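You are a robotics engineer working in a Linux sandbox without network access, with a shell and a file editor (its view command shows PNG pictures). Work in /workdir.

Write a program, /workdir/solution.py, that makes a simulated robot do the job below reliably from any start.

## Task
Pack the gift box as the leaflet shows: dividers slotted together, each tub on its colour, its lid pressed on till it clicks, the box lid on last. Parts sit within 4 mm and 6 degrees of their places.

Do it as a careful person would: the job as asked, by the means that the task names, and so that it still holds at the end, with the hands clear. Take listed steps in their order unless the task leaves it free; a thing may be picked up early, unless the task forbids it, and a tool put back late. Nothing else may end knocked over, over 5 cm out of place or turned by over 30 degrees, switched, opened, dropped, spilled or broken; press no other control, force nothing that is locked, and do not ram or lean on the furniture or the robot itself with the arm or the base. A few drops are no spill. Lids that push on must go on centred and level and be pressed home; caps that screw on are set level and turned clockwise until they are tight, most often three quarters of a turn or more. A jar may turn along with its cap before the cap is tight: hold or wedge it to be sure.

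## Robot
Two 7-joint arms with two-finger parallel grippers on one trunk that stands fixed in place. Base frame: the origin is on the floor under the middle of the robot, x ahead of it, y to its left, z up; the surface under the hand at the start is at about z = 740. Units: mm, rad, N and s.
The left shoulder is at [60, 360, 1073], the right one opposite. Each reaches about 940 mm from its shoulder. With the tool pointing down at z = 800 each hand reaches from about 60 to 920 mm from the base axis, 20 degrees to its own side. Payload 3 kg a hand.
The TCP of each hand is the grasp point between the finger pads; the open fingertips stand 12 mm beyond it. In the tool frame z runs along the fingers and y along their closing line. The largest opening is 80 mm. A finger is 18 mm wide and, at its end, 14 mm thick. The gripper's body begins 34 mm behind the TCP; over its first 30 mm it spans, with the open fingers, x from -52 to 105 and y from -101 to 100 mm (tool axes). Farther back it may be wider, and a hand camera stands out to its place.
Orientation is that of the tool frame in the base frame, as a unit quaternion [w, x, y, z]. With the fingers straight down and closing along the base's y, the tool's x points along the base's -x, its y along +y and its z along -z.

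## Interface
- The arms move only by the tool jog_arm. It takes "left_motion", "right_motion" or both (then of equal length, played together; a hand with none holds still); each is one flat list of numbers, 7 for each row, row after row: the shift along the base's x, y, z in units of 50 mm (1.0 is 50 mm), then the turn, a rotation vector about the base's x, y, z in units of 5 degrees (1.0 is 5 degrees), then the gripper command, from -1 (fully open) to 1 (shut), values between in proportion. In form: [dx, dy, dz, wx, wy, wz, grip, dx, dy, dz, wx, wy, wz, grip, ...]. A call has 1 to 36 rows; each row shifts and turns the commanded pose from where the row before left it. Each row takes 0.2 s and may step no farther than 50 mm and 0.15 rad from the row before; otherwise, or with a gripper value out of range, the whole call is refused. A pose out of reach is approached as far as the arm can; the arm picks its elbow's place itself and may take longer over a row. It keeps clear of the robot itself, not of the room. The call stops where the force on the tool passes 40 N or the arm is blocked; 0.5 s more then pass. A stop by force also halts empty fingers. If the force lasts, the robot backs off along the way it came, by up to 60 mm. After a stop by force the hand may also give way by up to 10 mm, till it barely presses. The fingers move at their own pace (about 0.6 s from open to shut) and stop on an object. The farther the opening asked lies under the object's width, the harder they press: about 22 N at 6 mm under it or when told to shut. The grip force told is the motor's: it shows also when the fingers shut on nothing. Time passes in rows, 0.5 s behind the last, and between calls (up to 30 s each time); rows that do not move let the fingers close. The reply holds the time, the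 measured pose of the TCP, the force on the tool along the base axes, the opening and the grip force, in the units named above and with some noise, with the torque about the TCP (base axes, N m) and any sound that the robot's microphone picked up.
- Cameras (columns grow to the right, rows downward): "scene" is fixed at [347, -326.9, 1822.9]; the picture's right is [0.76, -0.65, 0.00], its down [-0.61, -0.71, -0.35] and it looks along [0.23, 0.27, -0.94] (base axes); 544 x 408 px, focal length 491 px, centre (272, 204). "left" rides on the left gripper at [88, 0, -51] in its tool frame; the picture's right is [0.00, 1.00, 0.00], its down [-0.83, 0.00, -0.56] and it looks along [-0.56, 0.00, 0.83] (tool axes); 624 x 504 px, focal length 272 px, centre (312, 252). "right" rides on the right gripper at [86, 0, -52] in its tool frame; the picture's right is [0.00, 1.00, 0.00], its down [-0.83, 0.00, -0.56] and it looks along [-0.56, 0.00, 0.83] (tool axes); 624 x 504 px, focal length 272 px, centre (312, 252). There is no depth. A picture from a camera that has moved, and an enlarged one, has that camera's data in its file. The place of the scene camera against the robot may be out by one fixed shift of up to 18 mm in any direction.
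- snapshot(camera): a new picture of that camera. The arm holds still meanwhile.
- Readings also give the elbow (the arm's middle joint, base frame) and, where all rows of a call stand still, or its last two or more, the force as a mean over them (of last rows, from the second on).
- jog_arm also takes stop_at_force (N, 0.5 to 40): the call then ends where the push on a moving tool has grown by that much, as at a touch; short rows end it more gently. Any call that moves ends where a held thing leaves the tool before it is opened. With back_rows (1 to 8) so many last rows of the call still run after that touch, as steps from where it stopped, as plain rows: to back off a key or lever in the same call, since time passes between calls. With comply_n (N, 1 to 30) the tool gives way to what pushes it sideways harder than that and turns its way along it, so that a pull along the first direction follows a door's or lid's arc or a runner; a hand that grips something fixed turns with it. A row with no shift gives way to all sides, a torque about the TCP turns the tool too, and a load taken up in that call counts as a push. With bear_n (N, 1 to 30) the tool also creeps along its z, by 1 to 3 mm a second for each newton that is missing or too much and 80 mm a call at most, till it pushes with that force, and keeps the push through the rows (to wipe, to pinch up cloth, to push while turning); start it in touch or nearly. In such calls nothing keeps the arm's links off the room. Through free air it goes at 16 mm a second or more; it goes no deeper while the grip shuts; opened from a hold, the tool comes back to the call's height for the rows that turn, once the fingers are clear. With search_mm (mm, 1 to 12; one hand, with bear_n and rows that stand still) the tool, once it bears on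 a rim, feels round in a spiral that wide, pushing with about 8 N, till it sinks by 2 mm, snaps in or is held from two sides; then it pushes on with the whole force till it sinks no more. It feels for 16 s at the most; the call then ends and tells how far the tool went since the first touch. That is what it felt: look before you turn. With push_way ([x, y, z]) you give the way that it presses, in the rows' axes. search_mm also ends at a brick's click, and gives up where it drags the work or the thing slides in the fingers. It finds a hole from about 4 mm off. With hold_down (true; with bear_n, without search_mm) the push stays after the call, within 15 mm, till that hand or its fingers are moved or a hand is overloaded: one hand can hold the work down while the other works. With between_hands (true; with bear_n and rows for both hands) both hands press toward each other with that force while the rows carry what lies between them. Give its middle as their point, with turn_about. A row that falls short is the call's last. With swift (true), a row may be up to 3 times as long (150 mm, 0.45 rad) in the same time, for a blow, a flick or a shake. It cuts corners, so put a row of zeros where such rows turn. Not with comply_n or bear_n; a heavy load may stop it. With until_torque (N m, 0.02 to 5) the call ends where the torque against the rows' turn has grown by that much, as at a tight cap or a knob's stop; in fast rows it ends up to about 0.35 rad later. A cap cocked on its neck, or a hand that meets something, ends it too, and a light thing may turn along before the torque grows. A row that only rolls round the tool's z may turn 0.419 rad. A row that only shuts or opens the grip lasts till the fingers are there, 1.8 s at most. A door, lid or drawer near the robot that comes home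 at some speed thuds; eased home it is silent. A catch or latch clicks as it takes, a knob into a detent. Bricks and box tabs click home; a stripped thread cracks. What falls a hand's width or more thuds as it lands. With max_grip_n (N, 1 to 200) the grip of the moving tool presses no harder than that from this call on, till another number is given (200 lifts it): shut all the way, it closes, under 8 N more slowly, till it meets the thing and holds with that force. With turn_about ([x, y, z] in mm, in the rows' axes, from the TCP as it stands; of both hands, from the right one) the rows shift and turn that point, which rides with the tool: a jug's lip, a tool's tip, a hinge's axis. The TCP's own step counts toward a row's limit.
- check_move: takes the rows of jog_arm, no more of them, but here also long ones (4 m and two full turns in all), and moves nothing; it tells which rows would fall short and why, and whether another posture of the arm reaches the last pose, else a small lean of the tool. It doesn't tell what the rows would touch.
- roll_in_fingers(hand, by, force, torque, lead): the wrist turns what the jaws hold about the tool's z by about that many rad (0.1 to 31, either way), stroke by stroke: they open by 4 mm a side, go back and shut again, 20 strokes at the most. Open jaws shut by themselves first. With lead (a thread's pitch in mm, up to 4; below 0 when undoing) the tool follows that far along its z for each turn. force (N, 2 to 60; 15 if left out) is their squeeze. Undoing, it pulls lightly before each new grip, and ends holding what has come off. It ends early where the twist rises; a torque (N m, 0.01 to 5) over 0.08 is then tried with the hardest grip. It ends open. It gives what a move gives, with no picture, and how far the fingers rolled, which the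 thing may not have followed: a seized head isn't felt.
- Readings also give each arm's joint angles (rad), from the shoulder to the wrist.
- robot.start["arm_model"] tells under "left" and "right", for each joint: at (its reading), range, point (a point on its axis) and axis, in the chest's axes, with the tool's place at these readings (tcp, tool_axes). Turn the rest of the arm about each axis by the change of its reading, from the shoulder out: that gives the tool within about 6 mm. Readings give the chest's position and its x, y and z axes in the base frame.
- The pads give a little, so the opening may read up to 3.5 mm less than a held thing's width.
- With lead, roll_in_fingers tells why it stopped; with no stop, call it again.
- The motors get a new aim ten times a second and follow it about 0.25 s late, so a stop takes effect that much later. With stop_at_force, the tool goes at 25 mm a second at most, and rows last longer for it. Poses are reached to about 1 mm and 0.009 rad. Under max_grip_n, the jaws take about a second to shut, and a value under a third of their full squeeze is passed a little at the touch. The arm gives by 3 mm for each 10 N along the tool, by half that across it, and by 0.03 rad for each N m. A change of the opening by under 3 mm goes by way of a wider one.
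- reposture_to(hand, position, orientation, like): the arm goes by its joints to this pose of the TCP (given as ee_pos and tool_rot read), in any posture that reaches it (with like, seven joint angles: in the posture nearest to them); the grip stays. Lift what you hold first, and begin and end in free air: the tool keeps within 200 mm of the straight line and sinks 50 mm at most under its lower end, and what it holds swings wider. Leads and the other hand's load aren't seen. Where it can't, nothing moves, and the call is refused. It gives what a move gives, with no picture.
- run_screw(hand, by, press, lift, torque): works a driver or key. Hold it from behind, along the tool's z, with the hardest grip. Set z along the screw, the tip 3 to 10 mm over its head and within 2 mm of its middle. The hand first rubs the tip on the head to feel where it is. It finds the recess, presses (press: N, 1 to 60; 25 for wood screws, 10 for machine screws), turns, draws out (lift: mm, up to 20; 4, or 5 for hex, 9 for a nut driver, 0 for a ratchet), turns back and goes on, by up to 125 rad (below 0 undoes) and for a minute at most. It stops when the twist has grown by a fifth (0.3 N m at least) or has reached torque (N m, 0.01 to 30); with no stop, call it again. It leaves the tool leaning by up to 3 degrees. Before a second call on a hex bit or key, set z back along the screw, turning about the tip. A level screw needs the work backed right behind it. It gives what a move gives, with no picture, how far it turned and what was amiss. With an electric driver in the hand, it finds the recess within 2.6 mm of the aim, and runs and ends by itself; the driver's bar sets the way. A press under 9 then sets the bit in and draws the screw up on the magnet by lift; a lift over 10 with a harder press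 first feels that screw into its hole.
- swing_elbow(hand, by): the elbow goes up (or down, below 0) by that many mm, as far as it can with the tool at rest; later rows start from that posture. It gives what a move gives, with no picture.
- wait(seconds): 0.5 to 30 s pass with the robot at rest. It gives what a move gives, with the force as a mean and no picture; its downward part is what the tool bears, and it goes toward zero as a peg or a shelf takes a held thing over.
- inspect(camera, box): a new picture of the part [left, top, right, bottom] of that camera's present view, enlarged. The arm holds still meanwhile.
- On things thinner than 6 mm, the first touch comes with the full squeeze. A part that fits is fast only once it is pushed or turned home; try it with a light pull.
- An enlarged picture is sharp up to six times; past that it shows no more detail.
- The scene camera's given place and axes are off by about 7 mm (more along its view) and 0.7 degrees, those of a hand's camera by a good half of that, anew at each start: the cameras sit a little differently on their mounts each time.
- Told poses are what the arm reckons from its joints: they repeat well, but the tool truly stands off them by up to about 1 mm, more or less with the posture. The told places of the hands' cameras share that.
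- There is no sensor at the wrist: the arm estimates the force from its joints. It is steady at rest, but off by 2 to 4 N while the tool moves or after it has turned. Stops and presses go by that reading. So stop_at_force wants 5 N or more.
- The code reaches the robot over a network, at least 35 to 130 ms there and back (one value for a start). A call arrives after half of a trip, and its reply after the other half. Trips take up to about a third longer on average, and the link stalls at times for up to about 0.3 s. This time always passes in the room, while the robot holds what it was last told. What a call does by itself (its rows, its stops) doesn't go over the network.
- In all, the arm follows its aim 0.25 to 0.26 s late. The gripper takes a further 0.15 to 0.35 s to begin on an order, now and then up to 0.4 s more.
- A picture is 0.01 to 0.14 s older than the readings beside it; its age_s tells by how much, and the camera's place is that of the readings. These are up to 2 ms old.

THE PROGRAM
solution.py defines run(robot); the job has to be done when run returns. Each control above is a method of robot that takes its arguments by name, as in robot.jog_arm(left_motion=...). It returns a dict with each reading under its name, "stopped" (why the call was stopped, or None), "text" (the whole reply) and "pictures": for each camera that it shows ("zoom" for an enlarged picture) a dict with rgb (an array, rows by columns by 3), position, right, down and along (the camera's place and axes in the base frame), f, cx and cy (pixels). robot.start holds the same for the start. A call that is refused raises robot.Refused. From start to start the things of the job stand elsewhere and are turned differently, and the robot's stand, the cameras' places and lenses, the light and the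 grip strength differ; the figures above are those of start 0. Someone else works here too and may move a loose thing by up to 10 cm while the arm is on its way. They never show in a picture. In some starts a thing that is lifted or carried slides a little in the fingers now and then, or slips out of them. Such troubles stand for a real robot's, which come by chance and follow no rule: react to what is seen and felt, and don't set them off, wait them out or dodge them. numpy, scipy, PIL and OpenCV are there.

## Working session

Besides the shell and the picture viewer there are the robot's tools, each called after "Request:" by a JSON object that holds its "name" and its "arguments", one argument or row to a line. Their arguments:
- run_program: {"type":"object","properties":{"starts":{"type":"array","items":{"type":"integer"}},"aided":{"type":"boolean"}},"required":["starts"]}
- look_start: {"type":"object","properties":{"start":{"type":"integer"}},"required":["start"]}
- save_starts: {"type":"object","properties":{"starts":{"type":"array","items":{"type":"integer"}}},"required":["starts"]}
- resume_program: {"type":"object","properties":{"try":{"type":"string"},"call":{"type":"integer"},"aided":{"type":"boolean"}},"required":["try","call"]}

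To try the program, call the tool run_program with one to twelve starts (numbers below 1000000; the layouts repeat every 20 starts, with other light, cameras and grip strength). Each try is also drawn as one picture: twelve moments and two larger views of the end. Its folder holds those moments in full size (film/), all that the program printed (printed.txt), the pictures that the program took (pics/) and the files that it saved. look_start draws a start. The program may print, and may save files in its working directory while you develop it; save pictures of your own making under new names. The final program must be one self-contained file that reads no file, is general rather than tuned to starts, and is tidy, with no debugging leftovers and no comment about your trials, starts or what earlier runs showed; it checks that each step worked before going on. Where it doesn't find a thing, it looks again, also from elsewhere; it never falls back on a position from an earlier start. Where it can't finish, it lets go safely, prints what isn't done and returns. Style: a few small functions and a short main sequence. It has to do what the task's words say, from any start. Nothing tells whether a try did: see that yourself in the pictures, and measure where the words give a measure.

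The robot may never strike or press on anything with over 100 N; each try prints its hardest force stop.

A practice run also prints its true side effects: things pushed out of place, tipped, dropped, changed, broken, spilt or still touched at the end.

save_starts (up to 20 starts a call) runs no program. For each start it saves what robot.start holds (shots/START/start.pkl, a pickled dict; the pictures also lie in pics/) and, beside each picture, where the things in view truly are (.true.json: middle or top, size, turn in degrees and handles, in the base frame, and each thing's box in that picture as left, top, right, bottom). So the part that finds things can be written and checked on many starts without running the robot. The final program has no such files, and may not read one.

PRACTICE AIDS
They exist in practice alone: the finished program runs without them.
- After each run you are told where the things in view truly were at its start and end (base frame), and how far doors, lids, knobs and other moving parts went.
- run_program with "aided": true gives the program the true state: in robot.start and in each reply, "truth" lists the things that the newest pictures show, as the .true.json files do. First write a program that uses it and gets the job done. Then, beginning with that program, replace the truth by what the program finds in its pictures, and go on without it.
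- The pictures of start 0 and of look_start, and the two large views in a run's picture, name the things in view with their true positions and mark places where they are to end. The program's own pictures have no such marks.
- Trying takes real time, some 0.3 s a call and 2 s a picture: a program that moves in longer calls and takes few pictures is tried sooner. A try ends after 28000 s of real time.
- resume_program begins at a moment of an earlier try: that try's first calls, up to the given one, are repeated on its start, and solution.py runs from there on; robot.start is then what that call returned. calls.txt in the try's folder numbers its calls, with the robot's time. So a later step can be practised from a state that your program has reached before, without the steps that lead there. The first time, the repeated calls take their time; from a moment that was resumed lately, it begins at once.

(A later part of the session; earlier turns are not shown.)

```bash
cd /workdir; cat src/f_handling.py src/g_job.py
```

```text
# ---------------------------------------------------------------- picking and placing


@dataclass(frozen=True, eq=False)
class Part:
    """A thing that goes into the box, and how it is handled."""
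    shape: Shape
    seat: np.ndarray        # its place in the box's frame
    arm: Arm
    tool: np.ndarray        # the tool's pose in its frame
    width: float            # what the gripper reads when it holds it
    opening: float          # the gripper's opening round it
    depth: float            # how far it sinks into its place
    lookout: tuple          # from where it is looked at, as a shift of the tool in its frame
    side_view: tuple = ()   # the other camera's view of it: yaw, distance and how far under it to aim

    def in_hand(self):
        return abs(self.arm.width - self.width) < 2


def clearance(points, shape, pose):
    """How near these points come to a standing thing; of a tray only the rim counts."""
    local = apply(np.linalg.inv(pose), points)
    beyond = np.abs(local[:, :2]) - shape.size[:2] + shape.rounding
    outside = np.linalg.norm(np.maximum(beyond, 0), axis=1) + np.minimum(beyond.max(1), 0) - shape.rounding
    if shape is TRAY:
        outside = np.abs(outside + 2.75) - 2.75
    return np.maximum(outside, 2 * (local[:, 2] - shape.size[2])).min()


def roomiest(part, pose, obstacles):
    """A round part's pose, turned so that the hand has most room to take it, and that room."""
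    edge = part.opening / 2
    hand = np.vstack([block((-9, 0, 9), np.outer((-1, 1), np.linspace(part.width / 2 + 2, edge + 14, 7)).ravel(), (12,)),
                      block((-12, 12), (-edge - 24, edge + 24), (-18,)),
                      block((-32, 0, 32), np.linspace(-100, 100, 11), (-34,)),
                      block((60, 80, 105), (-20, 20), (-34,))])
    poses = [shift(*where(pose)) @ turn(z=-part.arm.side * (45 + yaw)) for yaw in sorted(range(-85, 86, 5), key=abs)]
    return best_of((pose, min(7.0, *(clearance(apply(pose @ part.tool, hand), *thing) for thing in obstacles)))
                   for pose in poses)


def leaning(part, *poses):
    """The round part, held with the fingers leaning forward as far as it takes to reach these poses."""
    lean = np.clip((max(gap(pose, part.arm.shoulder) for pose in poses) - 780) / 3.5, 0, 15)
    return replace(part, tool=shift(z=lean / 8) @ part.tool @ turn(y=-lean))


def sight(part, pose):
    """Looks at a loose part from close by till it is seen where it was expected; returns its pose."""
    part.arm.opening = part.opening
    for _ in range(4):
        part.arm.move(pose @ shift(*part.lookout) @ part.tool)
        view, expected = part.arm.look(), pose
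        pose, match = refit([view], part.shape, pose, [6, 6, 0.3, 0, 0, 0 if part.shape.rounding else 3], 8)
        need(match > 0.4 and has_its_colour(view, part.shape, pose), f"the {part.shape.name} is not where it was")
        if gap(pose, expected) < 3:
            return pose
    raise Setback(f"the {part.shape.name} does not lie still")


def nudge(part, pose, obstacles):
    """Slides a lid, under the shut fingertips, to where the fingers can get round it."""
    def room(goal):
        return min(roomiest(part, goal, obstacles)[1], *(clearance(apply(goal, LID.points), *thing) for thing in obstacles))

    arm, way = part.arm, max(ring(16, 0)[::4], key=lambda way: room(shift(*way) @ pose))
    touch = sight(part, pose) @ tool_at((0, 0, LID.size[2] + 12))
    arm.opening = 0
    arm.settle(shift(z=10) @ touch)
    need(arm.feel(shift(z=-5) @ touch, 5), "the fingers missed the tub lid")
    arm.jog(np.r_[way, 0, 0, 0], [1 / 8] * 8 + [0], bear_n=6)
    arm.rise(SAFE)


def pick(part, pose):
    arm = part.arm
    arm.opening = part.opening
    goal = pose @ part.tool
    arm.settle(shift(z=22) @ goal)
    need(not arm.feel(goal, 8), f"the fingers met something beside the {part.shape.name}")
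    arm.fingers(0)
    if not part.in_hand():
        arm.fingers(part.opening)
        raise Setback(f"the fingers missed the {part.shape.name}")
    arm.taken_at = goal
    arm.rise(where(goal)[2] + 62)


def look_over(bench, part, pose):
    """Brings the hand to its lookout over this pose of the part; returns the views of it."""
    arm, other, pose = part.arm, bench.other(part.arm), pose @ shift(*part.lookout)
    arm.move(pose @ part.tool)
    if not part.side_view:
        return [arm.look()]
    yaw, distance, under = part.side_view
    tool = tool_at((0, 0, 0), heading(bench.box) + yaw, -24)
    aim = apply(tool, np.array([86, 0, -52]) + distance * np.array([-0.56, 0, 0.83]))
    other.move(shift(*where(pose) - aim) @ shift(z=-under) @ tool)
    return [arm.look().without(other.hand()), other.look().without(arm.hand())]


def as_held(part, views):
    """The part with the tool where it truly is on it, for it may have slid in the fingers."""
    need(part.in_hand(), f"the {part.shape.name} slipped out")
    pose, match = refit(views, part.shape, part.arm.pose @ np.linalg.inv(part.tool), [8, 0.5, 8, 0.3, 6, 0.3], 12)
    need(match > 0.35, f"the {part.shape.name} is not seen in the hand")
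    return replace(part, tool=np.linalg.inv(pose) @ part.arm.pose)


def place(bench, part, on=None, pressed=lambda arm: True):
    """Sets the held part into its seat, or on the packed part that lies under that, and lets go."""
    arm, target = part.arm, bench.box @ part.seat
    for _ in range(5):
        views, expected = look_over(bench, part, target), target
        part = as_held(part, views)
        views = [view.without([apply(arm.pose @ np.linalg.inv(part.tool), part.shape.points)]) for view in views]
        bench.refind_box(views)
        target = bench.box @ part.seat
        if gap(target, expected) > 10:
            continue
        if on:
            under, match = refit(views, on.shape, bench.box @ on.seat, [4, 4, 0.3, 0, 0, 0])
            need(match > 0.35, f"the {on.shape.name} is not in its place")
            target[:2, 3] = where(under)[:2]
        goal = target @ part.tool
        arm.settle(shift(z=part.depth + 6) @ goal)
        arm.feel(shift(z=-4) @ goal, 7)
        need(part.in_hand(), f"the {part.shape.name} slipped out")
        if where(arm.pose)[2] < where(goal)[2] + 3.5 and pressed(arm):
            return let_go(arm)
        arm.rise(where(goal)[2] + part.depth + 6)
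    raise Setback(f"the {part.shape.name} does not go into its place")


def let_go(arm):
    arm.fingers(min(arm.width + 10, 80))
    arm.taken_at = None
    arm.rise(SAFE)


def put_back(arm):
    """Returns what the hand still holds to where it was taken."""
    if arm.taken_at is not None and arm.width > 1:
        arm.rise(where(arm.taken_at)[2] + 62)
        arm.move(shift(z=62) @ arm.taken_at)
        arm.feel(shift(z=-2) @ arm.taken_at, 7)
        let_go(arm)
    arm.taken_at = None


# ---------------------------------------------------------------- the job


def standing(view, shape, region, trays):
    """The round things of a shape in view, each at the height of the table or of the tray under it."""
    found = []
    for pose in find(view, shape, TABLE + FLOOR / 2, region, count=14 if shape is LID else 6):
        on_tray = any(np.all(np.abs(where(np.linalg.inv(tray) @ pose)[:2]) < TRAY.size[:2]) for tray in trays)
        found.append(fit([view], shape, shift(*where(pose)[:2], TABLE + FLOOR * on_tray), [4, 4, 0, 0, 0, 0], 3)[0])
    return found


def loose_things(bench, arm, attempt):
    """What stands round the box on this arm's side, as (shape, pose)."""
    view = bench.survey(arm, attempt).without([apply(bench.box, block((-71, 71), (-105, 105), (0, 52)))])
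    x, y, _ = where(bench.box)
    region = (x - 300, x + 380, *((y - 250, y + 700) if arm is bench.left else (y - 750, y + 100)))
    trays = find(view.unshaded(), TRAY, TABLE, region, TURNS, 3)
    things = [(TRAY, pose) for pose in trays]
    if arm is bench.left:
        for shape in set(TUBS.values()) - {part.shape for part in bench.packed}:
            things += [(shape, pose) for pose in standing(view, shape, region, trays)[:1]]
    else:
        things += [(LID, pose) for pose in standing(view, LID, region, trays)]
        for pose in find(view, BOX_LID, TABLE, region, TURNS, 3)[:1]:
            things += [(BOX_LID, pose), (BOW, pose)]
    return things


def pick_easiest(bench, attempt, parts):
    """Of the loose round things that these parts could be, picks the one with most room for the hand."""
    fixed = [(BOX, bench.box)] + [(part.shape, bench.box @ part.seat) for part in bench.packed]
    for _ in range(3):
        things, choices = loose_things(bench, parts[0].arm, attempt), []
        for part, (shape, pose) in product(parts, things):
            if shape is part.shape:
                obstacles = fixed + [thing for thing in things if thing[1] is not pose]
                choices.append((*roomiest(part, pose, obstacles), part, obstacles))
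        need(choices, f"no {parts[0].shape.name} is to be seen")
        pose, room, part, obstacles = best_of(choices)
        if room > 1:
            part = leaning(part, pose, bench.box @ part.seat)
            pick(part, sight(part, pose))
            return part
        need(part.shape is LID, f"there is no room to take the {part.shape.name}")
        nudge(part, pose, obstacles)
    raise Setback("there is no room to take a tub lid")


def pack_divider(bench, attempt, shape, seat):
    part = Part(shape, seat, bench.left, tool_at((-71 if shape is LONG else -35, 0, 23)),
                width=2, opening=20, depth=26, lookout=(0, -20, 62), side_view=(heading(seat) + 90, 300, 0))
    bench.park(bench.right)
    part.arm.opening = 80
    part.arm.move(tool_at(bench.near_box(*[(40, 280, 190), (90, 330, 230), (0, 230, 160)][attempt % 3]), 0, 5))
    x, y, _ = where(bench.box)
    found = find(part.arm.look(), shape, TABLE + 8, (x, x + 300, y + 150, y + 450), TURNS - 90)
    need(found, f"no {shape.name} is to be seen")
    pick(part, sight(part, found[0]))
    place(bench, part)
    bench.packed.append(part)


def pack_tub(bench, attempt):
    parts = [Part(TUBS[name], cell @ turn(z=-45), bench.left, tool_at((0, 0, 39.5)),
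                  width=51, opening=70, depth=26, lookout=(0, 0, 58))
             for name, cell in bench.cells.items() if all(part.shape is not TUBS[name] for part in bench.packed)]
    part = pick_easiest(bench, attempt, parts)
    place(bench, part)
    bench.packed.append(part)


def close_tub(bench, attempt, name):
    def clicks_home(arm):
        outward = np.r_[(where(arm.pose) - where(arm.shoulder))[:2] / gap(arm.pose, arm.shoulder), 0]
        for depth in (9, 14):       # the arm gives outwards under the load, so the push slants inwards
            push = -depth * (np.array([0, 0, 1]) + 0.35 * outward)
            arm.feel(shift(*push) @ arm.pose, 30)
            arm.move(shift(*-0.85 * push) @ arm.pose)
            if arm.clicks > clicks:
                return True
        return False

    tub, clicks = next(part for part in bench.packed if part.shape is TUBS[name]), bench.right.clicks
    part = Part(LID, bench.cells[name] @ shift(z=34.5) @ turn(z=45), bench.right, tool_at((0, 0, 14)),
                width=53, opening=61, depth=12, lookout=(30, 0, 58))
    part = pick_easiest(bench, attempt, [part])
    place(bench, part, tub, clicks_home)
    bench.packed.append(replace(part, depth=tub.depth))


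def close_box(bench, attempt):
    part = Part(BOX_LID, shift(z=15), bench.right, tool_at((0, 0, 52), 90),
                width=22, opening=40, depth=36, lookout=(0, 0, 70), side_view=(-50, 340, 20))
    found = [pose for shape, pose in loose_things(bench, part.arm, attempt) if shape is BOX_LID]
    need(found, "the box lid is not to be seen")
    pick(part, sight(part, found[0]))
    place(bench, part)
    bench.packed.append(part)


def confirm(bench, attempt):
    """Sees that the part packed last sits in its place, and sets it anew as long as it does not."""
    part = bench.packed[-1]
    for _ in range(3):
        views = look_over(bench, part, shift(z=20 * attempt) @ bench.box @ part.seat)
        if part.shape is not BOX_LID:
            bench.refind_box(views)
        seat = bench.box @ part.seat
        if part.shape in (LONG, SHORT):
            pose, match = refit(views, part.shape.top_edge(), seat, [0.5, 3, 4, 0, 2, 1])
        else:
            pose, match = refit(views, part.shape, seat, [4, 4, 3, 2, 2, 0 if part.shape.rounding else 2])
        need(match > 0.35, f"the {part.shape.name} is not seen in its place")
        if gap(pose, seat) < 3 and where(pose)[2] < where(seat)[2] + 4 and tilt(pose) < 4:
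            return
        pick(part, shift(*where(pose)) @ turn(z=heading(pose)))
        place(bench, part)
    raise Setback(f"the {part.shape.name} does not stay in its place")


def recover(bench):
    """Empties the hands, draws them back and looks whether the box has been moved."""
    for arm in (bench.left, bench.right):
        put_back(arm)
        bench.park(arm)
    if bench.cells and all(part.shape is not BOX_LID for part in bench.packed):
        bench.refind_box([bench.survey(bench.left, 2)])


def persist(bench, action, *details):
    """Tries a step till it works; returns whether it did."""
    for attempt in range(6):
        try:
            if attempt:
                recover(bench)
            action(bench, attempt, *details)
            return True
        except Setback as setback:
            print("Setback:", setback)
    return False


def run(robot):
    bench = Bench(robot)
    steps = [("long divider", pack_divider, LONG, shift(z=FLOOR) @ turn(z=-90)),
             *[("short divider", pack_divider, SHORT, shift(0, y, FLOOR)) for y in (-34.2, 34.2)],
             *[("tub", pack_tub)] * len(TUBS),
             *[(f"lid on the {name} tub", close_tub, name) for name in TUBS],
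             ("box lid", close_box)]
    if persist(bench, get_ready):
        while steps and persist(bench, *steps[0][1:]) and persist(bench, confirm):
            steps.pop(0)
    for arm in (bench.left, bench.right):
        with suppress(Setback):
            put_back(arm)
            bench.park(arm)
    print("Not done: " + ", ".join(name for name, *_ in steps) if steps else "The gift box is packed.")
```

```bash
cd /workdir; ls runs | tail -40; cat dev/build.sh; cat dev/wrap.py; cat dev/sb.sh dev/lg.sh; cat dev/elb.py; cat dev/calls.py
```

```text
002_start0
003_start0
004_start0
005_start0
006_start0
007_start0
008_start0
009_start0
010_start0
010_start1
010_start2
010_start3
011_start1
012_start0
012_start1
012_start2
012_start3
013_start0
013_start1
013_start4
013_start5
013_start6
013_start7
013_start8
013_start9
014_start10
014_start11
014_start12
014_start13
014_start14
014_start15
014_start16
014_start17
014_start18
014_start19
#!/bin/sh
cd /workdir
cat src/*.py > solution.py
[ "$1" = final ] || cat dev/wrap.py >> solution.py
python -c "import ast;ast.parse(open('/workdir/solution.py').read())"


# ================================================================ DEV ONLY
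import pickle as _pk, time as _tm, sys as _sys, traceback as _tb
np.set_printoptions(precision=1, suppress=True, linewidth=200)
_LOG = open('log.txt', 'w'); _CALLS = []; _STATE = {'truth': None, 'pic': 0, 'quiet': 0, 'fits': []}
def _log(*a): print(*a, file=_LOG, flush=True)
class _Rec:
    def __init__(s, r):
        s.r = r; s.start = r.start; s.Refused = r.Refused; _CALLS.append(('start', {}, s.pack(r.start)))
    def pack(s, rep):
        rep = dict(rep)
        rep['pictures'] = {k: {**v, 'rgb': cv2.imencode('.png', v['rgb'], [cv2.IMWRITE_PNG_COMPRESSION, 1])[1]} for k, v in (rep.get('pictures') or {}).items()}
        return rep
    def __getattr__(s, n):
        def call(**kw):
            rep = getattr(s.r, n)(**kw); _CALLS.append((n, kw, s.pack(rep)))
            if rep.get('truth'):
                _STATE['truth'] = rep['truth']
            if n in ('snapshot', 'inspect'): _STATE['pic'] = len(_CALLS) - 1; _log(f'  #{len(_CALLS)-1} {n} {kw}')
            elif n != 'check_move':
                h = 'left' if 'left_motion' in kw or kw.get('hand') == 'left' else 'right'
                heard = [l for l in rep['text'].split('\n') if 'heard' in l]
                if len(kw) > 1 or rep['stopped'] or heard or _VERB:
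                    _log(f'  #{len(_CALLS)-1} t={rep["t"]} {h}', rep[h + '_ee_pos'], 'F', rep[h + '_contact_force'], 'w', rep[h + '_gripper_width'], {k: v for k, v in kw.items() if 'motion' not in k}, (rep['stopped'] or '')[20:70], *heard)
            return rep
        return call
_VERB = False
def _truth_err(shape, pose):
    nm = {'box': 'gift box', 'box lid': 'gift box lid'}.get(shape.name, shape.name)
    c = apply(pose, (0, 0, {'box lid': 27.5}.get(shape.name, shape.size[2] / 2)))
    ts = [t for t in _STATE['truth'] or [] if t['name'] == nm]
    if not ts: return ''
    t = min(ts, key=lambda t: np.linalg.norm(c - t['centre']))
    dy = (heading(pose) - t['yaw'] - (90 if 'box' in nm else 0) + 90) % 180 - 90
    return f'err {c - t["centre"]} ' + ('' if shape.rounding else f'dyaw {dy:.1f} ') + f'ttilt {t["tilt"]}'
_FITS = []
_look = Arm.look
def _l(self):
    v = _look(self); v.n = _STATE['pic']; return v
Arm.look = _l
def _wrapfit(f):
    def g(views, shape, pose, freedom, *doubt):
        t0 = _tm.process_time()
        p, m = f(views, shape, pose, freedom, *doubt)
        who = _sys._getframe(1).f_code.co_name
        if who not in ('find', '<genexpr>', '<listcomp>', 'standing', 'refit'):
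            _log(f'    fit {who} {shape.name} m={m:.2f} at', where(p), f'h={heading(p):.1f} tilt={tilt(p):.1f} moved', where(np.linalg.inv(pose) @ p), _truth_err(shape, p), f'{_tm.process_time()-t0:.1f}s')
            _FITS.append(dict(who=who, views=[(v.n, cv2.imencode('.png', v.clear.astype(np.uint8))[1]) for v in views], shape=shape.name, pose=pose, freedom=freedom, doubt=doubt, p=p.copy(), m=m))
        return p, m
    return g
fit, refit = _wrapfit(fit), _wrapfit(refit)
_REPLAY = False
_find = find
def find(view, shape, *a, **k):
    r = _find(view, shape, *a, **k)
    if r: _log(f'    find {shape.name}', *[np.r_[where(p)[:2], heading(p)].round() for p in r])
    return r
_persist = persist
def persist(bench, action, *d):
    _log('==', action.__name__, *[x if isinstance(x, str) else getattr(x, 'name', '') for x in d], f'call {len(_CALLS)-1}')
    return _persist(bench, action, *d)
_need = need
def need(c, t):
    if not c: _log('!! SETBACK', t)
    _need(c, t)
_pick = pick
def pick(part, pose):
    _log('    pick', part.shape.name, where(pose), f'yaw {heading(pose):.0f} lean {180-tilt(part.tool):.1f}'); return _pick(part, pose)
_nudge = nudge
def nudge(part, pose, obstacles):
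    _log('!! NUDGE', where(pose)); return _nudge(part, pose, obstacles)
_settle = Arm.settle
def _s(self, goal):
    n = len(_CALLS); _settle(self, goal); _log(f'    settle x{len(_CALLS)-n}', np.array2string(self.way_to(goal), precision=2), 'goal', where(goal))
Arm.settle = _s
_cal = calibrate
def calibrate(bench, arm):
    _cal(bench, arm); _log('    mount', *where(arm.mount).round(2), *Rotation.from_matrix(arm.mount[:3, :3]).as_rotvec(degrees=True).round(3), 'box', where(bench.box), f'{heading(bench.box):.2f}', _truth_err(BOX, bench.box))
_run = run
def run(robot):
    t0 = _tm.time()
    try: _run(_Rec(robot))
    except Exception: _log(_tb.format_exc()); raise
    finally:
        _log('real', round(_tm.time() - t0), 'calls', len(_CALLS))
        if not _REPLAY: _pk.dump(_CALLS, open('calls.pkl', 'wb')); _pk.dump(_FITS, open('fits.pkl', 'wb'))
#!/bin/sh
# sb.sh run before after maxlines : context of setbacks
grep -v -e "find tray" -e "settle x1" /workdir/runs/$1/log.txt | sed -e "s/[a-z]* hand): the force on the tool changed by as.*heard/STOP heard/" -e "s/[a-z]* hand): the force on the tool changed by as.*/STOP/" -e "s/{'stop_at_force': /f/" -e "s/snapshot {'camera': /S/" -e 's/  */ /g' -e 's/\[ /[/g' -e 's/ ttilt 0//' | grep -B$2 -A$3 -e "^!!" | head -$4 | cut -c1-150
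#!/bin/sh
# lg.sh run from-pattern n-th lines
grep -v -e snapshot -e "find tray" /workdir/runs/$1/log.txt | awk "/$2/{n++} n>=$3" | head -$4 | sed -e "s/hand): the force on the tool changed by as m.*heard/STOP heard/" -e "s/[a-z]* hand): the force on the tool changed by as mu*c*h*/STOP/" -e "s/{'stop_at_force': /f/" -e 's/  */ /g' | cut -c1-170
import pickle,sys,numpy as np,glob
from scipy.spatial.transform import Rotation
np.set_printoptions(precision=2,suppress=True,linewidth=200)
C=pickle.load(open(f'/workdir/runs/{sys.argv[1]}/calls.pkl','rb')); h=sys.argv[2]
for i in range(int(sys.argv[3]),int(sys.argv[4])):
    n,kw,r=C[i]
    if h+'_motion' in kw or kw.get('hand')==h or i==0:
        m=np.array(kw.get(h+'_motion',[0]*7)).reshape(-1,7)
        if len(m)<6 and i and n=='jog_arm' or 'stop_at_force' in kw: continue
        q=r[h+'_tool_rot']; R=Rotation.from_quat([*q[1:],q[0]]).as_matrix()
        print(i,n[:3],len(m),np.round(r[h+'_ee_pos']).astype(int),'yaw',round(np.degrees(np.arctan2(-R[1,0],-R[0,0]))),'el',np.round(r[h+'_elbow']).astype(int),np.array(r[h+'_joint angles']),(r['stopped'] or '')[32:60])
import pickle,sys
C=pickle.load(open(f'/workdir/runs/{sys.argv[1]}/calls.pkl','rb'))
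for i in range(int(sys.argv[2]),int(sys.argv[3])):
    n,kw,r=C[i]
    h='left' if 'left_motion' in kw or kw.get('camera')=='left' else 'right'
    if 't' in r and h+'_ee_pos' in r: print(i,n,h,len(kw.get(h+'_motion',[]))//7,r['t'],r[h+'_ee_pos'],r[h+'_tool_rot'],r[h+'_contact_force'],r[h+'_gripper_width'],r[h+'_gripper_force'],(r['stopped'] or '')[20:60])
    else: print(i,n,h)
```

```bash
cd /workdir; cat dev/t.py; cat dev/stat.py; nproc; free -g
```

```text
import glob,pickle,sys,time
exec(''.join(open(f).read() for f in sorted(glob.glob('/workdir/src/*.py')) if f.split('/')[-1][0] in LOAD))
np.set_printoptions(precision=2,suppress=True,linewidth=170)
def draw(view,items,out=None,sc=1.5):
    im=cv2.resize((255*(view.rgb[...,::-1]/255)**.7*(0.6+0.4*view.clear[...,None])).astype(np.uint8),None,fx=sc,fy=sc,interpolation=cv2.INTER_CUBIC)
    for shape,pose in items:
        for pc in shape.pieces:
            p,n=outline(view,pose,pc[0])
            for u in view.project(apply(pose,p)):
                if np.abs(u).max()<5000: cv2.circle(im,tuple(int(x) for x in ((u+.5)*sc-.5)*16),12,(0,255,0),-1,cv2.LINE_AA,4)
    return np.ascontiguousarray(im[::-1,::-1])
def save(ims,cols,out='a'):
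    ims=list(ims)
    while len(ims)%cols: ims.append(ims[0]*0)
    cv2.imwrite(f'/workdir/view/{out}.png',np.vstack([np.hstack(ims[i:i+cols]) for i in range(0,len(ims),cols)]))
def truth(c,name):
    return [t for t in c['truth'] if t['name']==name]
def tool(c,h=None):
    h=h or c['hand']; q=c['read'][h+'_tool_rot']; T=shift(*c['read'][h+'_ee_pos']); T[:3,:3]=Rotation.from_quat([*q[1:],q[0]]).as_matrix(); return T,c['read'][h+'_gripper_width']
def mkview(c,m,cast):
    v=View(c,m,cast); T,w=tool(c)
    return v.without([apply(T,f) for f in hand_pieces(w)])
def tshape(t):
    n=t['name']
    if n.endswith(' tub'): return TUBS[n.split()[0]],shift(*t['centre'][:2],t['foot_top_z'][0])
    if n=='tub lid': return LID,shift(*t['centre'][:2],t['foot_top_z'][0])
    sh={'gift box':BOX,'gift box lid':BOX_LID,'long divider':LONG,'short divider':SHORT}.get(n)
    return sh,shift(*t['centre'][:2],t['foot_top_z'][0])@turn(z=t['yaw']+(90 if 'box' in n else 0))
def crop(v,sh,p,sc=3,R=85,items=None):
    im=draw(v,items or [(sh,p)],sc=sc); u=v.project(apply(p,[0,0,sh.size[2]/2])); x,y=(624-u[0])*sc,(504-u[1])*sc
    return cv2.getRectSubPix(im,(int(2*R*sc),int(2*R*sc)),(float(x),float(y)))
import re
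class Run:
    def __init__(s,name):
        d=glob.glob(f'/workdir/runs/{name}*')[0]; s.C=pickle.load(open(d+'/calls.pkl','rb')); s.log=open(d+'/log.txt').read()
        ms=[np.array(re.findall(r'-?\d+\.?\d*(?:e-?\d+)?',l)[:6],float) for l in s.log.split('\n') if l.startswith('    mount')]
        s.M={'right':step(ms[-2]),'left':step(ms[-1])} if len(ms)>1 else {'right':np.eye(4),'left':np.eye(4)}
        s.cast={h:colour_cast(cv2.imdecode(s.C[0][2]['pictures'][h]['rgb'],1)) for h in s.M}
    def read(s,n):
        while 'left_ee_pos' not in s.C[n][2]: n-=1
        return s.C[n][2]
    def view(s,n,both=True):
        h=s.C[n][1]['camera']; c=dict(list(s.C[n][2]['pictures'].values())[0]); c['rgb']=cv2.imdecode(c['rgb'],1); c['read']=s.read(n); c['hand']=h
        v=mkview(c,s.M[h],s.cast[h])
        T,w=tool(c,'left' if h=='right' else 'right')
        return v.without([apply(T,f) for f in hand_pieces(w)]) if both else v
    def tool(s,n,h): return tool({'read':s.read(n)},h)[0]
    def truth(s,n): return s.C[n][2].get('truth') or []
SH={s.name:s for s in [BOX,BOX_LID,LONG,SHORT,LID,TRAY,*TUBS.values()]} if 'b' in LOAD else {}
def fits_of(R,name):
    F=pickle.load(open(glob.glob(f'/workdir/runs/{name}*')[0]+'/fits.pkl','rb'))
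    return F
def fviews(R,f):
    vs=[]
    for n,m in f['views']:
        v=R.view(n); v.clear=cv2.imdecode(m,0).astype(np.float32); v.n=n; vs.append(v)
    return vs
def sview(s,cal=True):
    c=dict(s['c']); c['rgb']=cv2.imdecode(c['rgb'],1); return mkview(c,s['mount'] if cal else np.eye(4),s['cast'])
def surveys(pat='*'):
    for f in sorted(glob.glob(f'/workdir/dev/sv/{pat}.pkl')): yield from pickle.load(open(f,'rb'))
def edge_colour(view, shape, pose):
    points, normals = outline(view, pose, shape.pieces[0][0])
    inwards = np.array([2, 3])[:, None, None] * max(0.7 * view.scale(pose), 1.0) * normals
    rgb, seen = view.read(view.project(apply(pose, points)) - inwards)
    return np.median(chroma(rgb[seen]), axis=0) - view.cast
import re,sys,glob,collections,numpy as np
np.set_printoptions(precision=1,suppress=True,linewidth=200)
D=collections.defaultdict(list)
for name in sys.argv[1:]:
  for f in sorted(glob.glob(f'/workdir/runs/{name}*/log.txt')):
    run=f.split('/')[-2]; st=''; n=0
    for l in open(f):
        if l.startswith('=='): st=l.split()[1]
        m=re.match(r'  #(\d+)',l)
        if m: n=int(m[1])
        m=re.match(r'    fit (\w+) (.*?) m=(\S+) at .*tilt=(\S+) moved \[(.*?)\](?: err \[(.*?)\])?',l)
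        if m:
            k=m[2] if 'tub' not in m[2] or 'lid' in m[2] else 'tub'
            mv=np.array(m[5].split(),float); e=np.array(m[6].split(),float) if m[6] else np.full(3,np.nan)
            if np.linalg.norm(e)>25: e=e*np.nan
            D[m[1],k].append((float(m[3]),float(m[4]),np.linalg.norm(mv[:2]),mv[2],np.linalg.norm(e[:2]),e[2]))
            if m[1]=='as_held' and (np.linalg.norm(mv)>3.2 or float(m[4])>3) and st!='confirm': print('SLIDE',run,n,m[2],mv,'tilt',m[4],'m',m[3])
            if m[1]=='sight' and np.linalg.norm(mv)>5 and st!='confirm': print('MOVED',run,n,m[2],mv,'m',m[3])
import warnings; warnings.simplefilter('ignore')
for k,v in sorted(D.items()):
    v=np.array(v); P=lambda i,q:np.nanpercentile(v[:,i],q)
    print(f'{k[0]:8}{k[1]:14} n={len(v):3} m {v[:,0].min():.2f}/{np.median(v[:,0]):.2f} tilt',P(1,[50,100]),'mvxy',P(2,[50,90,100]),'mvz',P(3,[0,50,100]),'exy',P(4,[50,90,100]),'ez',P(5,[0,50,100]))
2
               total        used        free      shared  buff/cache   available
Mem:               3           0           3           0           0           3
Swap:              0           0           0
```

```bash
cd /workdir; python - <<'E'
import pickle,glob,numpy as np
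np.set_printoptions(precision=2,suppress=True,linewidth=200)
for d in sorted(glob.glob('runs/01[34]_*')):
    C=pickle.load(open(d+'/calls.pkl','rb'))
    for h in ('left','right'):
        E=np.array([r[h+'_elbow'] for n,k,r in C if h+'_elbow' in r]); Q=np.array([r[h+'_joint angles'] for n,k,r in C if h+'_elbow' in r])
        print(d[5:],h,'el min',E.min(0).round(),'max',E.max(0).round(),'q1',Q[:,0].min(),Q[:,0].max(),'q3',Q[:,2].min(),Q[:,2].max())
    for i,(n,k,r) in enumerate(C):
        if 'leant' in r.get('text','') or 'blocked' in (r.get('stopped') or ''):
            h='left' if 'left_motion' in k else 'right'
            print('   ',i,h,r[h+'_ee_pos'],r[h+'_elbow'],[l for l in r['text'].split('\n') if 'leant' in l],(r['stopped'] or '')[20:90])
E
```

```text
013_start0 left el min [  75.  167. 1208.] max [ 336.  392. 1399.] q1 -0.215 0.969 q3 -0.483 0.367
013_start0 right el min [  46. -385. 1238.] max [ 335. -182. 1398.] q1 -0.12 0.785 q3 -0.393 0.661
013_start1 left el min [  41.  174. 1232.] max [ 338.  417. 1400.] q1 -0.246 0.969 q3 -0.59 0.412
013_start1 right el min [  26. -396. 1242.] max [ 324. -180. 1400.] q1 -0.051 0.808 q3 -0.428 0.681
013_start4 left el min [  41.  150. 1211.] max [ 318.  403. 1399.] q1 -0.312 0.946 q3 -0.368 0.597
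013_start4 right el min [ -31. -432. 1281.] max [ 300. -201. 1399.] q1 -0.276 0.824 q3 -0.525 0.77
013_start5 left el min [  81.  242. 1183.] max [ 354.  486. 1398.] q1 -1.105 0.421 q3 -0.042 1.098
013_start5 right el min [ 100. -370. 1276.] max [ 293. -256. 1397.] q1 -0.063 0.419 q3 -0.14 0.284
013_start6 left el min [  84.  147. 1122.] max [ 358.  366. 1398.] q1 -0.059 0.881 q3 -0.23 0.379
013_start6 right el min [  46. -444. 1221.] max [ 351. -217. 1399.] q1 -0.393 0.63 q3 -0.387 0.506
013_start7 left el min [  82.  168. 1116.] max [ 378.  394. 1399.] q1 -0.194 0.667 q3 -0.311 0.377
013_start7 right el min [  72. -452. 1136.] max [ 380. -199. 1399.] q1 -0.332 0.539 q3 -0.169 0.314
013_start8 left el min [  81.  169. 1163.] max [ 360.  394. 1398.] q1 -0.218 0.778 q3 -0.405 0.403
013_start8 right el min [  89. -433. 1198.] max [ 319. -195. 1398.] q1 -0.339 0.574 q3 -0.253 0.489
013_start9 left el min [  82.  186. 1146.] max [ 378.  384. 1398.] q1 -0.159 0.635 q3 -0.178 0.339
013_start9 right el min [ 100. -369. 1254.] max [ 312. -257. 1397.] q1 -0.173 0.368 q3 -0.066 0.393
014_start10 left el min [  80.  244. 1142.] max [ 360.  535. 1398.] q1 -1.77 0.415 q3 -0.01 2.115
014_start10 right el min [  17. -383. 1280.] max [ 292. -258. 1397.] q1 -0.093 0.698 q3 -0.553 0.592
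    91 left [467.8, 197.9, 1048.4] [181.1, 535.1, 1320.9] ['the left forearm leant on something, up to 29 N'] eft hand): the arm was blocked (forearm on something outside); the com
    92 left [467.0, 198.2, 1048.3] [167.1, 515.9, 1338.8] ['the left forearm leant on something, up to 32 N'] ft hand): the arm was blocked (forearm on something outside); the comm
    93 left [465.0, 207.1, 1044.5] [154.1, 513.1, 1346.0] ['the left forearm leant on something, up to 35 N'] ft hand): the arm was blocked (forearm on something outside); the comm
    94 left [463.8, 211.5, 1041.8] [142.3, 503.9, 1354.0] ['the left forearm leant on something, up to 42 N'] ft hand): the arm was blocked (forearm on something outside); the comm
    95 left [461.6, 219.7, 1037.8] [129.9, 498.9, 1360.0] ['the left forearm leant on something, up to 39 N'] ft hand): the arm was blocked (forearm on something outside); the comm
    96 left [459.0, 231.1, 1033.2] [117.0, 498.9, 1363.0] ['the left forearm leant on something, up to 49 N'] ft hand): the arm was blocked (forearm on something outside); the comm
    97 left [455.6, 242.7, 1028.0] [104.1, 498.2, 1365.9] ['the left forearm leant on something, up to 77 N'] ft hand): the arm was blocked; the commanded pose is now the measured 
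014_start11 left el min [  83.  125. 1166.] max [ 346.  403. 1399.] q1 -0.209 1.19 q3 -0.66 0.403
014_start11 right el min [   5. -436. 1250.] max [ 334. -220. 1398.] q1 -0.309 0.674 q3 -0.372 0.59
014_start12 left el min [ -40.  148. 1271.] max [ 317.  468. 1399.] q1 -2.328 0.733 q3 -0.075 2.414
014_start12 right el min [ -10. -368. 1328.] max [ 244. -271. 1399.] q1 -0.106 0.387 q3 -0.162 0.75
014_start13 left el min [  77.  139. 1176.] max [ 344.  381. 1399.] q1 -0.143 0.995 q3 -0.428 0.363
014_start13 right el min [  23. -430. 1255.] max [ 327. -223. 1398.] q1 -0.309 0.565 q3 -0.269 0.597
014_start14 left el min [   6.  145. 1237.] max [ 321.  468. 1399.] q1 -0.225 1.349 q3 -0.822 0.44
014_start14 right el min [  -5. -412. 1262.] max [ 307. -193. 1399.] q1 -0.241 0.763 q3 -0.387 0.717
014_start15 left el min [  44.  134. 1212.] max [ 317.  450. 1399.] q1 -0.18 1.244 q3 -0.742 0.45
014_start15 right el min [ -24. -429. 1280.] max [ 303. -201. 1399.] q1 -0.309 0.819 q3 -0.574 0.616
    179 left [467.2, 304.5, 995.8] [58.0, 449.1, 1387.1] ['the left forearm leant on something, up to 12 N'] eft hand): the arm was blocked (forearm on something outside); the com
    180 left [417.1, 99.4, 1060.3] [82.8, 395.8, 1396.8] ['the left forearm leant on something, up to 8 N'] 
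    182 left [462.4, 288.2, 1004.8] [56.1, 450.2, 1386.9] ['the left forearm leant on something, up to 23 N'] ft hand): the arm was blocked (forearm on something outside); the comm
    183 left [464.6, 299.4, 999.9] [56.1, 449.1, 1387.1] ['the left forearm leant on something, up to 34 N'] ft hand): the arm was blocked (forearm on something outside); the comm
    184 left [417.2, 99.7, 1061.1] [83.1, 396.0, 1396.9] ['the left forearm leant on something, up to 14 N'] 
    186 left [467.0, 305.5, 998.4] [56.9, 449.0, 1387.0] ['the left forearm leant on something, up to 39 N'] eft hand): the arm was blocked (forearm on something outside); the com
    187 left [417.2, 99.2, 1060.2] [82.0, 397.1, 1397.0] ['the left forearm leant on something, up to 12 N'] 
    189 left [468.2, 308.0, 999.9] [54.9, 449.0, 1386.8] ['the left forearm leant on something, up to 19 N'] 
    190 right [547.6, -491.3, 1060.0] [186.0, -382.0, 1374.0] ['the left forearm leant on something, up to 18 N'] 
    192 right [531.0, -504.1, 811.5] [237.0, -406.9, 1343.0] ['the left forearm leant on something, up to 16 N'] 
    194 right [509.2, -524.7, 776.7] [252.9, -423.0, 1328.9] ['the left forearm leant on something, up to 17 N'] 
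    195 right [510.0, -525.3, 753.6] [269.0, -428.9, 1314.0] ['the left forearm leant on something, up to 11 N'] 
    196 right [510.0, -524.7, 753.3] [269.0, -428.9, 1314.0] ['the left forearm leant on something, up to 10 N'] 
    197 right [509.5, -525.3, 815.8] [225.2, -415.0, 1350.0] ['the left forearm leant on something, up to 13 N'] 
    198 right [582.5, -117.0, 850.7] [250.0, -288.2, 1327.9] ['the left forearm leant on something, up to 13 N'] 
    200 right [561.2, -139.6, 809.2] [259.9, -288.9, 1322.2] ['the left forearm leant on something, up to 13 N'] 
    201 right [560.4, -138.7, 792.6] [267.9, -282.0, 1313.0] ['the left forearm leant on something, up to 13 N'] ght hand): the force on the tool changed by as much as was asked; the 
    202 right [560.2, -138.4, 791.5] [268.9, -282.9, 1311.9] ['the left forearm leant on something, up to 15 N'] 
    203 right [559.9, -138.4, 791.7] [268.9, -282.9, 1311.9] ['the left forearm leant on something, up to 12 N'] 
    204 right [559.9, -138.7, 791.6] [268.9, -282.9, 1311.9] ['the left forearm leant on something, up to 7 N'] 
    205 right [559.6, -139.1, 839.2] [240.9, -294.2, 1336.9] ['the left forearm leant on something, up to 13 N'] 
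    206 right [583.4, -116.4, 850.6] [251.2, -286.0, 1326.9] ['the left forearm leant on something, up to 12 N'] 
    208 right [487.9, -410.9, 1060.0] [82.1, -371.1, 1399.2] ['the left forearm leant on something, up to 17 N'] 
    210 right [448.3, -324.0, 816.5] [184.0, -345.0, 1375.0] ['the left forearm leant on something, up to 13 N'] 
    212 right [424.1, -340.2, 780.1] [214.9, -347.1, 1360.0] ['the left forearm leant on something, up to 13 N'] 
    213 right [424.0, -340.2, 758.3] [239.1, -344.0, 1346.0] ['the left forearm leant on something, up to 11 N'] 
    214 right [424.0, -340.0, 758.0] [238.8, -346.1, 1345.9] ['the left forearm leant on something, up to 12 N'] 
    215 right [424.1, -340.3, 820.5] [166.1, -352.0, 1381.9] ['the left forearm leant on something, up to 11 N'] 
    216 right [515.4, -116.7, 850.5] [211.8, -285.1, 1351.9] ['the left forearm leant on something, up to 10 N'] 
    218 right [494.5, -136.7, 810.1] [225.1, -283.0, 1344.0] ['the left forearm leant on something, up to 9 N'] 
    219 right [494.8, -136.5, 793.5] [236.0, -277.0, 1335.0] ['the left forearm leant on something, up to 8 N'] ght hand): the force on the tool changed by as much as was asked; the 
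    220 right [494.2, -137.0, 791.7] [236.9, -277.0, 1335.1] ['the left forearm leant on something, up to 11 N'] 
    221 right [493.5, -137.4, 792.2] [235.8, -277.2, 1334.8] ['the left forearm leant on something, up to 11 N'] 
    222 right [493.5, -137.6, 792.1] [236.8, -278.0, 1335.1] ['the left forearm leant on something, up to 6 N'] 
    223 right [493.2, -137.2, 839.7] [203.9, -293.0, 1358.2] ['the left forearm leant on something, up to 11 N'] 
    224 right [515.4, -117.8, 850.1] [212.0, -286.9, 1352.0] ['the left forearm leant on something, up to 8 N'] 
    226 right [488.0, -411.1, 1060.6] [82.0, -374.0, 1399.0] ['the left forearm leant on something, up to 13 N'] 
    228 right [528.7, -323.0, 815.4] [227.9, -339.0, 1352.0] ['the left forearm leant on something, up to 8 N'] 
    230 right [503.7, -339.7, 780.2] [246.0, -343.0, 1341.1] ['the left forearm leant on something, up to 8 N'] 
    231 right [504.0, -340.1, 758.1] [263.9, -343.3, 1326.7] ['the left forearm leant on something, up to 6 N'] 
    233 right [503.9, -339.6, 820.0] [211.1, -347.0, 1362.0] ['the left forearm leant on something, up to 8 N'] 
    234 right [583.4, -49.5, 850.4] [253.9, -251.2, 1311.9] ['the left forearm leant on something, up to 8 N'] 
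    236 right [562.2, -71.1, 810.0] [259.0, -252.0, 1307.9] ['the left forearm leant on something, up to 8 N'] 
    237 right [561.3, -69.8, 809.2] [259.0, -252.0, 1307.9] ['the left forearm leant on something, up to 4 N'] 
    239 right [561.6, -69.8, 791.8] [266.9, -247.0, 1299.2] ['the left forearm leant on something, up to 5 N'] 
    240 right [561.4, -69.8, 791.9] [266.9, -247.0, 1299.2] ['the left forearm leant on something, up to 4 N'] 
    242 right [561.7, -69.9, 839.8] [244.9, -260.1, 1322.9] ['the left forearm leant on something, up to 4 N'] 
    245 right [487.8, -410.8, 1060.4] [82.0, -376.0, 1398.0] ['the left forearm leant on something, up to 9 N'] 
    247 right [524.8, -395.7, 816.8] [227.0, -356.1, 1354.0] ['the left forearm leant on something, up to 5 N'] 
    249 right [504.3, -415.6, 780.1] [249.0, -362.0, 1340.0] ['the left forearm leant on something, up to 7 N'] 
    263 right [488.7, -410.9, 1060.2] [83.1, -382.0, 1398.1] ['the left forearm leant on something, up to 5 N'] 
    265 right [525.3, -243.9, 816.3] [224.0, -300.8, 1349.0] ['the left forearm leant on something, up to 8 N'] 
    308 left [459.5, 276.5, 995.8] [52.0, 449.9, 1386.9] ['the left forearm leant on something, up to 31 N'] ft hand): the arm was blocked; the commanded pose is now the measured 
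    309 left [467.3, 309.3, 1000.7] [52.1, 446.9, 1388.0] ['the left forearm leant on something, up to 27 N'] 
    328 left [457.1, 270.6, 995.5] [49.9, 450.0, 1387.0] ['the left forearm leant on something, up to 21 N'] ft hand): the arm was blocked (forearm on something outside); the comm
014_start16 left el min [  21.  130. 1208.] max [ 318.  451. 1399.] q1 -0.264 1.278 q3 -0.681 0.527
014_start16 right el min [-213. -549. 1125.] max [ 319. -122. 1399.] q1 -2.583 0.271 q3 -0.073 2.381
    230 left [450.3, 276.4, 992.4] [52.9, 449.9, 1387.0] ['the left forearm leant on something, up to 13 N'] eft hand): the arm was blocked (forearm on something outside); the com
    233 left [446.0, 263.6, 1005.9] [51.2, 450.9, 1386.1] ['the left forearm leant on something, up to 15 N'] ft hand): the arm was blocked (forearm on something outside); the comm
    234 left [450.2, 279.1, 999.4] [49.9, 450.1, 1387.1] ['the left forearm leant on something, up to 55 N'] ft hand): the arm was blocked (forearm on something outside); the comm
    235 left [402.1, 78.6, 1059.6] [82.0, 391.0, 1397.1] ['the left forearm leant on something, up to 17 N'] 
    237 left [448.8, 277.6, 999.7] [47.1, 436.0, 1389.9] ['the left forearm leant on something, up to 53 N'] eft hand): the arm was blocked (forearm on something outside); the com
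014_start17 left el min [  65.  158. 1221.] max [ 336.  429. 1399.] q1 -0.218 1.155 q3 -0.785 0.38
014_start17 right el min [  36. -438. 1244.] max [ 332. -191. 1399.] q1 -0.311 0.74 q3 -0.321 0.632
014_start18 left el min [  81.  153. 1124.] max [ 361.  373. 1398.] q1 -0.138 0.738 q3 -0.349 0.396
014_start18 right el min [  77. -440. 1220.] max [ 351. -218. 1397.] q1 -0.358 0.55 q3 -0.267 0.515
014_start19 left el min [  26.  195. 1206.] max [ 353.  417. 1399.] q1 -0.286 0.754 q3 -0.403 0.361
014_start19 right el min [ 100. -385. 1173.] max [ 352. -165. 1397.] q1 -0.11 0.754 q3 -0.332 0.379
```

```bash
cd /workdir; python - <<'E'
import pickle,glob,numpy as np,json
C=pickle.load(open('runs/014_start10/calls.pkl','rb'))
s=C[0][2]
print(s.keys())
print(json.dumps(s['arm_model'],default=lambda o:np.round(o,3).tolist())[:3000])
E
ls runs/014_start10; ls runs/014_start10/film
```

```text
dict_keys(['stopped', 'text', 't', 'left_ee_pos', 'left_tool_rot', 'left_contact_force', 'left_torque', 'left_gripper_width', 'left_gripper_force', 'left_joint angles', 'left_elbow', 'right_ee_pos', 'right_tool_rot', 'right_contact_force', 'right_torque', 'right_gripper_width', 'right_gripper_force', 'right_joint angles', 'right_elbow', 'chest position', 'chest axes', 'truth', 'pictures', 'arm_model'])
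{"left": {"at": [0.09146, -0.14853, 0.08587, 2.41519, 0.01676, 0.87563, 0.16668], "range": [[-2.86234, 2.86234], [-1.72788, 1.72788], [-2.86234, 2.86234], [0.10472, 3.03687], [-2.86234, 2.86234], [-0.57596, 3.12414], [-3.64774, 2.07694]], "point": [[60.0, 360.0, 0.0], [60.0, 360.0, 0.0], [13.4, 364.3, 312.5], [93.7, 349.8, 324.7], [436.2, 291.1, 141.7], [436.2, 291.1, 141.7], [522.9, 276.6, 34.5]], "axis": [[0.0, 0.0, -1.0], [0.0913, 0.9958, 0.0], [0.1474, -0.0135, -0.989], [0.1754, 0.9844, 0.0127], [-0.7567, 0.1266, 0.6414], [0.1648, 0.9863, -0.0002], [0.0012, 0.0, 1.0]], "slides": [false, false, false, false, false, false, false], "tcp": [522.8, 276.6, -65.5], "tool_axes": [[-1.0, -0.0011, 0.0012], [-0.0011, 1.0, 0.0], [-0.0012, 0.0, -1.0]]}, "right": {"at": [0.18012, 0.03281, 0.07959, 2.04046, -0.00297, 1.06849, 0.2611], "range": [[-2.86234, 2.86234], [-1.72788, 1.72788], [-2.86234, 2.86234], [0.10472, 3.03687], [-2.86234, 2.86234], [-0.57596, 3.12414], [-3.64774, 2.07694]], "point": [[60.0, -360.0, 0.0], [60.0, -360.0, 0.0], [70.2, -358.1, 315.8], [149.9, -337.0, 313.1], [513.5, -240.1, 200.6], [513.5, -240.1, 200.6], [598.5, -217.3, 93.6]], "axis": [[0.0, 0.0, 1.0], [-0.1791, 0.9838, 0.0], [0.0322, 0.0059, 0.9995], [-0.2568, 0.9665, 0.0026], [0.8468, 0.2263, -0.4814], [-0.2582, 0.9661, 0.0], [0.0, 0.0, -1.0]], "slides": [false, false, false, false, false, false, false], "tcp": [598.5, -217.3, -6.4], "tool_axes": [[-1.0, 0.0, 0.0], [0.0, 1.0, 0.0], [0.0, 0.0, -1.0]]}}
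calls.pkl
calls.txt
film
film.png
fits.pkl
log.txt
pics
printed.txt
solution.py
00_0s.png
01_13s.png
02_34s.png
03_48s.png
04_61s.png
05_75s.png
06_95s.png
07_107s.png
08_120s.png
09_135s.png
10_168s.png
11_183s.png
```

View /workdir/runs/014_start10/film/11_183s.png

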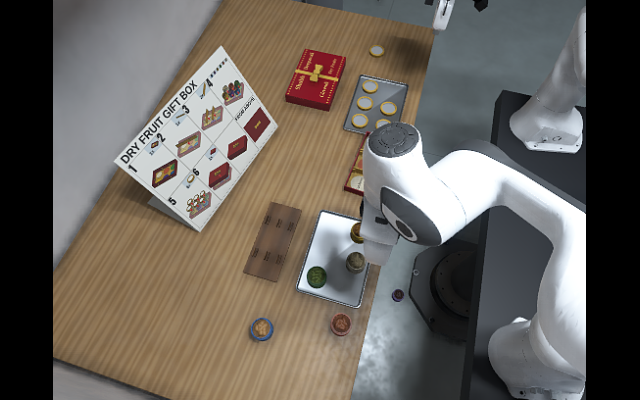

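```bash
cd /workdir; python dev/elb.py 014_start10 left 0 100; python dev/elb.py 014_start15 left 150 192
```

```text
0 sta 1 [ 523  277 1008] yaw 0 el [  94  350 1398] [ 0.09 -0.15  0.09  2.42  0.02  0.88  0.17] 
3 jog 10 [ 480  140 1060] yaw 0 el [  80  335 1398] [ 0.22 -0.17  0.24  2.27  0.09  1.11  0.41] 
5 jog 10 [ 560  363 1000] yaw 0 el [ 127  361 1393] [ 0.   -0.05 -0.01  2.33  0.    0.87 -0.01] 
13 jog 15 [580 -20 901] yaw 0 el [ 262  250 1305] [ 0.41  0.53  0.23  1.78 -0.09  0.91  0.67] 
15 jog 12 [590 -21 940] yaw -45 el [ 249  273 1325] [ 0.29  0.45  0.35  1.86 -0.19  0.78 -0.04] 
17 jog 12 [641   0 900] yaw -90 el [ 302  244 1259] [ 0.34  0.72  0.35  1.47 -0.47  1.19 -0.72] 
19 jog 21 [659 260 930] yaw 0 el [ 254  339 1335] [ 0.06  0.38  0.11  1.91 -0.04  0.94  0.19] 
21 jog 20 [744 323 832] yaw -89 el [ 332  392 1251] [-0.21  0.75  0.3   1.64 -0.29  0.8  -1.34] 
27 jog 13 [598  51 829] yaw -89 el [ 294  291 1290] [ 0.17  0.6   0.36  1.94 -0.33  0.66 -0.82] 
48 jog 21 [549 224 929] yaw 0 el [ 214  461 1342] [-1.03  0.49  1.32  2.26 -0.57  0.93  0.67] 
50 jog 20 [679 287 833] yaw -90 el [ 308  523 1210] [-0.83  1.    1.08  1.85 -1.07  1.02 -0.84] 
56 jog 20 [ 470 -106  829] yaw -5 el [ 336  297 1236] [-0.01  0.88  0.95  1.88 -0.92  0.9   1.31] 
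69 jog 14 [546 224 931] yaw 0 el [ 217  479 1333] [-1.07  0.56  1.38  2.26 -0.65  0.96  0.72] 
71 jog 20 [714 287 834] yaw -90 el [ 325  515 1185] [-0.77  1.09  1.1   1.7  -1.1   1.1  -0.87] 
77 jog 20 [474 -38 829] yaw -5 el [ 334  352 1251] [-0.23  0.85  1.03  2.05 -1.01  0.87  1.31] 
91 jog 13 [ 468  198 1048] yaw -1 el [ 181  535 1321] [-1.34  0.75  1.88  2.25 -0.56  1.42  0.86] he arm was blocked (forearm 
92 jog 7 [ 467  198 1048] yaw -1 el [ 167  516 1339] [-1.4   0.66  1.9   2.26 -0.48  1.37  0.79] e arm was blocked (forearm o
93 jog 7 [ 465  207 1044] yaw -1 el [ 154  513 1346] [-1.47  0.63  1.93  2.3  -0.47  1.33  0.75] e arm was blocked (forearm o
94 jog 6 [ 464  212 1042] yaw -1 el [ 142  504 1354] [-1.53  0.58  1.97  2.32 -0.44  1.3   0.71] e arm was blocked (forearm o
95 jog 6 [ 462  220 1038] yaw -1 el [ 130  499 1360] [-1.6   0.56  2.02  2.36 -0.43  1.26  0.68] e arm was blocked (forearm o
96 jog 6 [ 459  231 1033] yaw -1 el [ 117  499 1363] [-1.68  0.55  2.06  2.4  -0.43  1.23  0.65] e arm was blocked (forearm o
97 jog 6 [ 456  243 1028] yaw -1 el [ 104  498 1366] [-1.77  0.54  2.12  2.44 -0.44  1.19  0.63] e arm was blocked; the comma
155 jog 13 [561  -2 841] yaw -45 el [ 215  180 1298] [ 0.98  0.57 -0.37  1.95  0.31  0.68 -0.36] 
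163 jog 12 [ 486  200 1060] yaw 0 el [ 110  369 1396] [ 0.92 -0.14 -0.57  2.2   0.02  1.31  0.36] 
165 jog 12 [423 204 842] yaw -45 el [ 147  305 1383] [ 1.03  0.07 -0.59  2.74  0.12  0.34 -0.47] 
171 jog 9 [493  -3 842] yaw -45 el [ 177  187 1324] [ 1.14  0.46 -0.43  2.16  0.34  0.59 -0.32] 
179 jog 14 [467 304 996] yaw -1 el [  58  449 1387] [ 0.87 -0.41 -0.74  2.6  -0.35  0.89  0.39] he arm was blocked (forearm 
180 jog 10 [ 417   99 1060] yaw 0 el [  83  396 1397] [ 1.1  -0.29 -0.46  2.37 -0.09  1.11  0.7 ] 
182 jog 10 [ 462  288 1005] yaw 0 el [  56  450 1387] [ 0.89 -0.42 -0.71  2.59 -0.33  0.92  0.43] e arm was blocked (forearm o
184 jog 9 [ 417  100 1061] yaw 0 el [  83  396 1397] [ 1.1  -0.3  -0.46  2.37 -0.09  1.11  0.71] 
186 jog 10 [467 306 998] yaw 0 el [  57  449 1387] [ 0.87 -0.41 -0.73  2.59 -0.35  0.9   0.39] he arm was blocked (forearm 
187 jog 10 [ 417   99 1060] yaw 0 el [  82  397 1397] [ 1.09 -0.3  -0.45  2.38 -0.08  1.09  0.7 ] 
189 jog 10 [ 468  308 1000] yaw 0 el [  55  449 1387] [ 0.85 -0.41 -0.72  2.59 -0.35  0.9   0.39] Traceback (most recent call last):
  File "/workdir/dev/elb.py", line 6, in <module>
    n,kw,r=C[i]
           ~^^^
IndexError: list index out of range
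```

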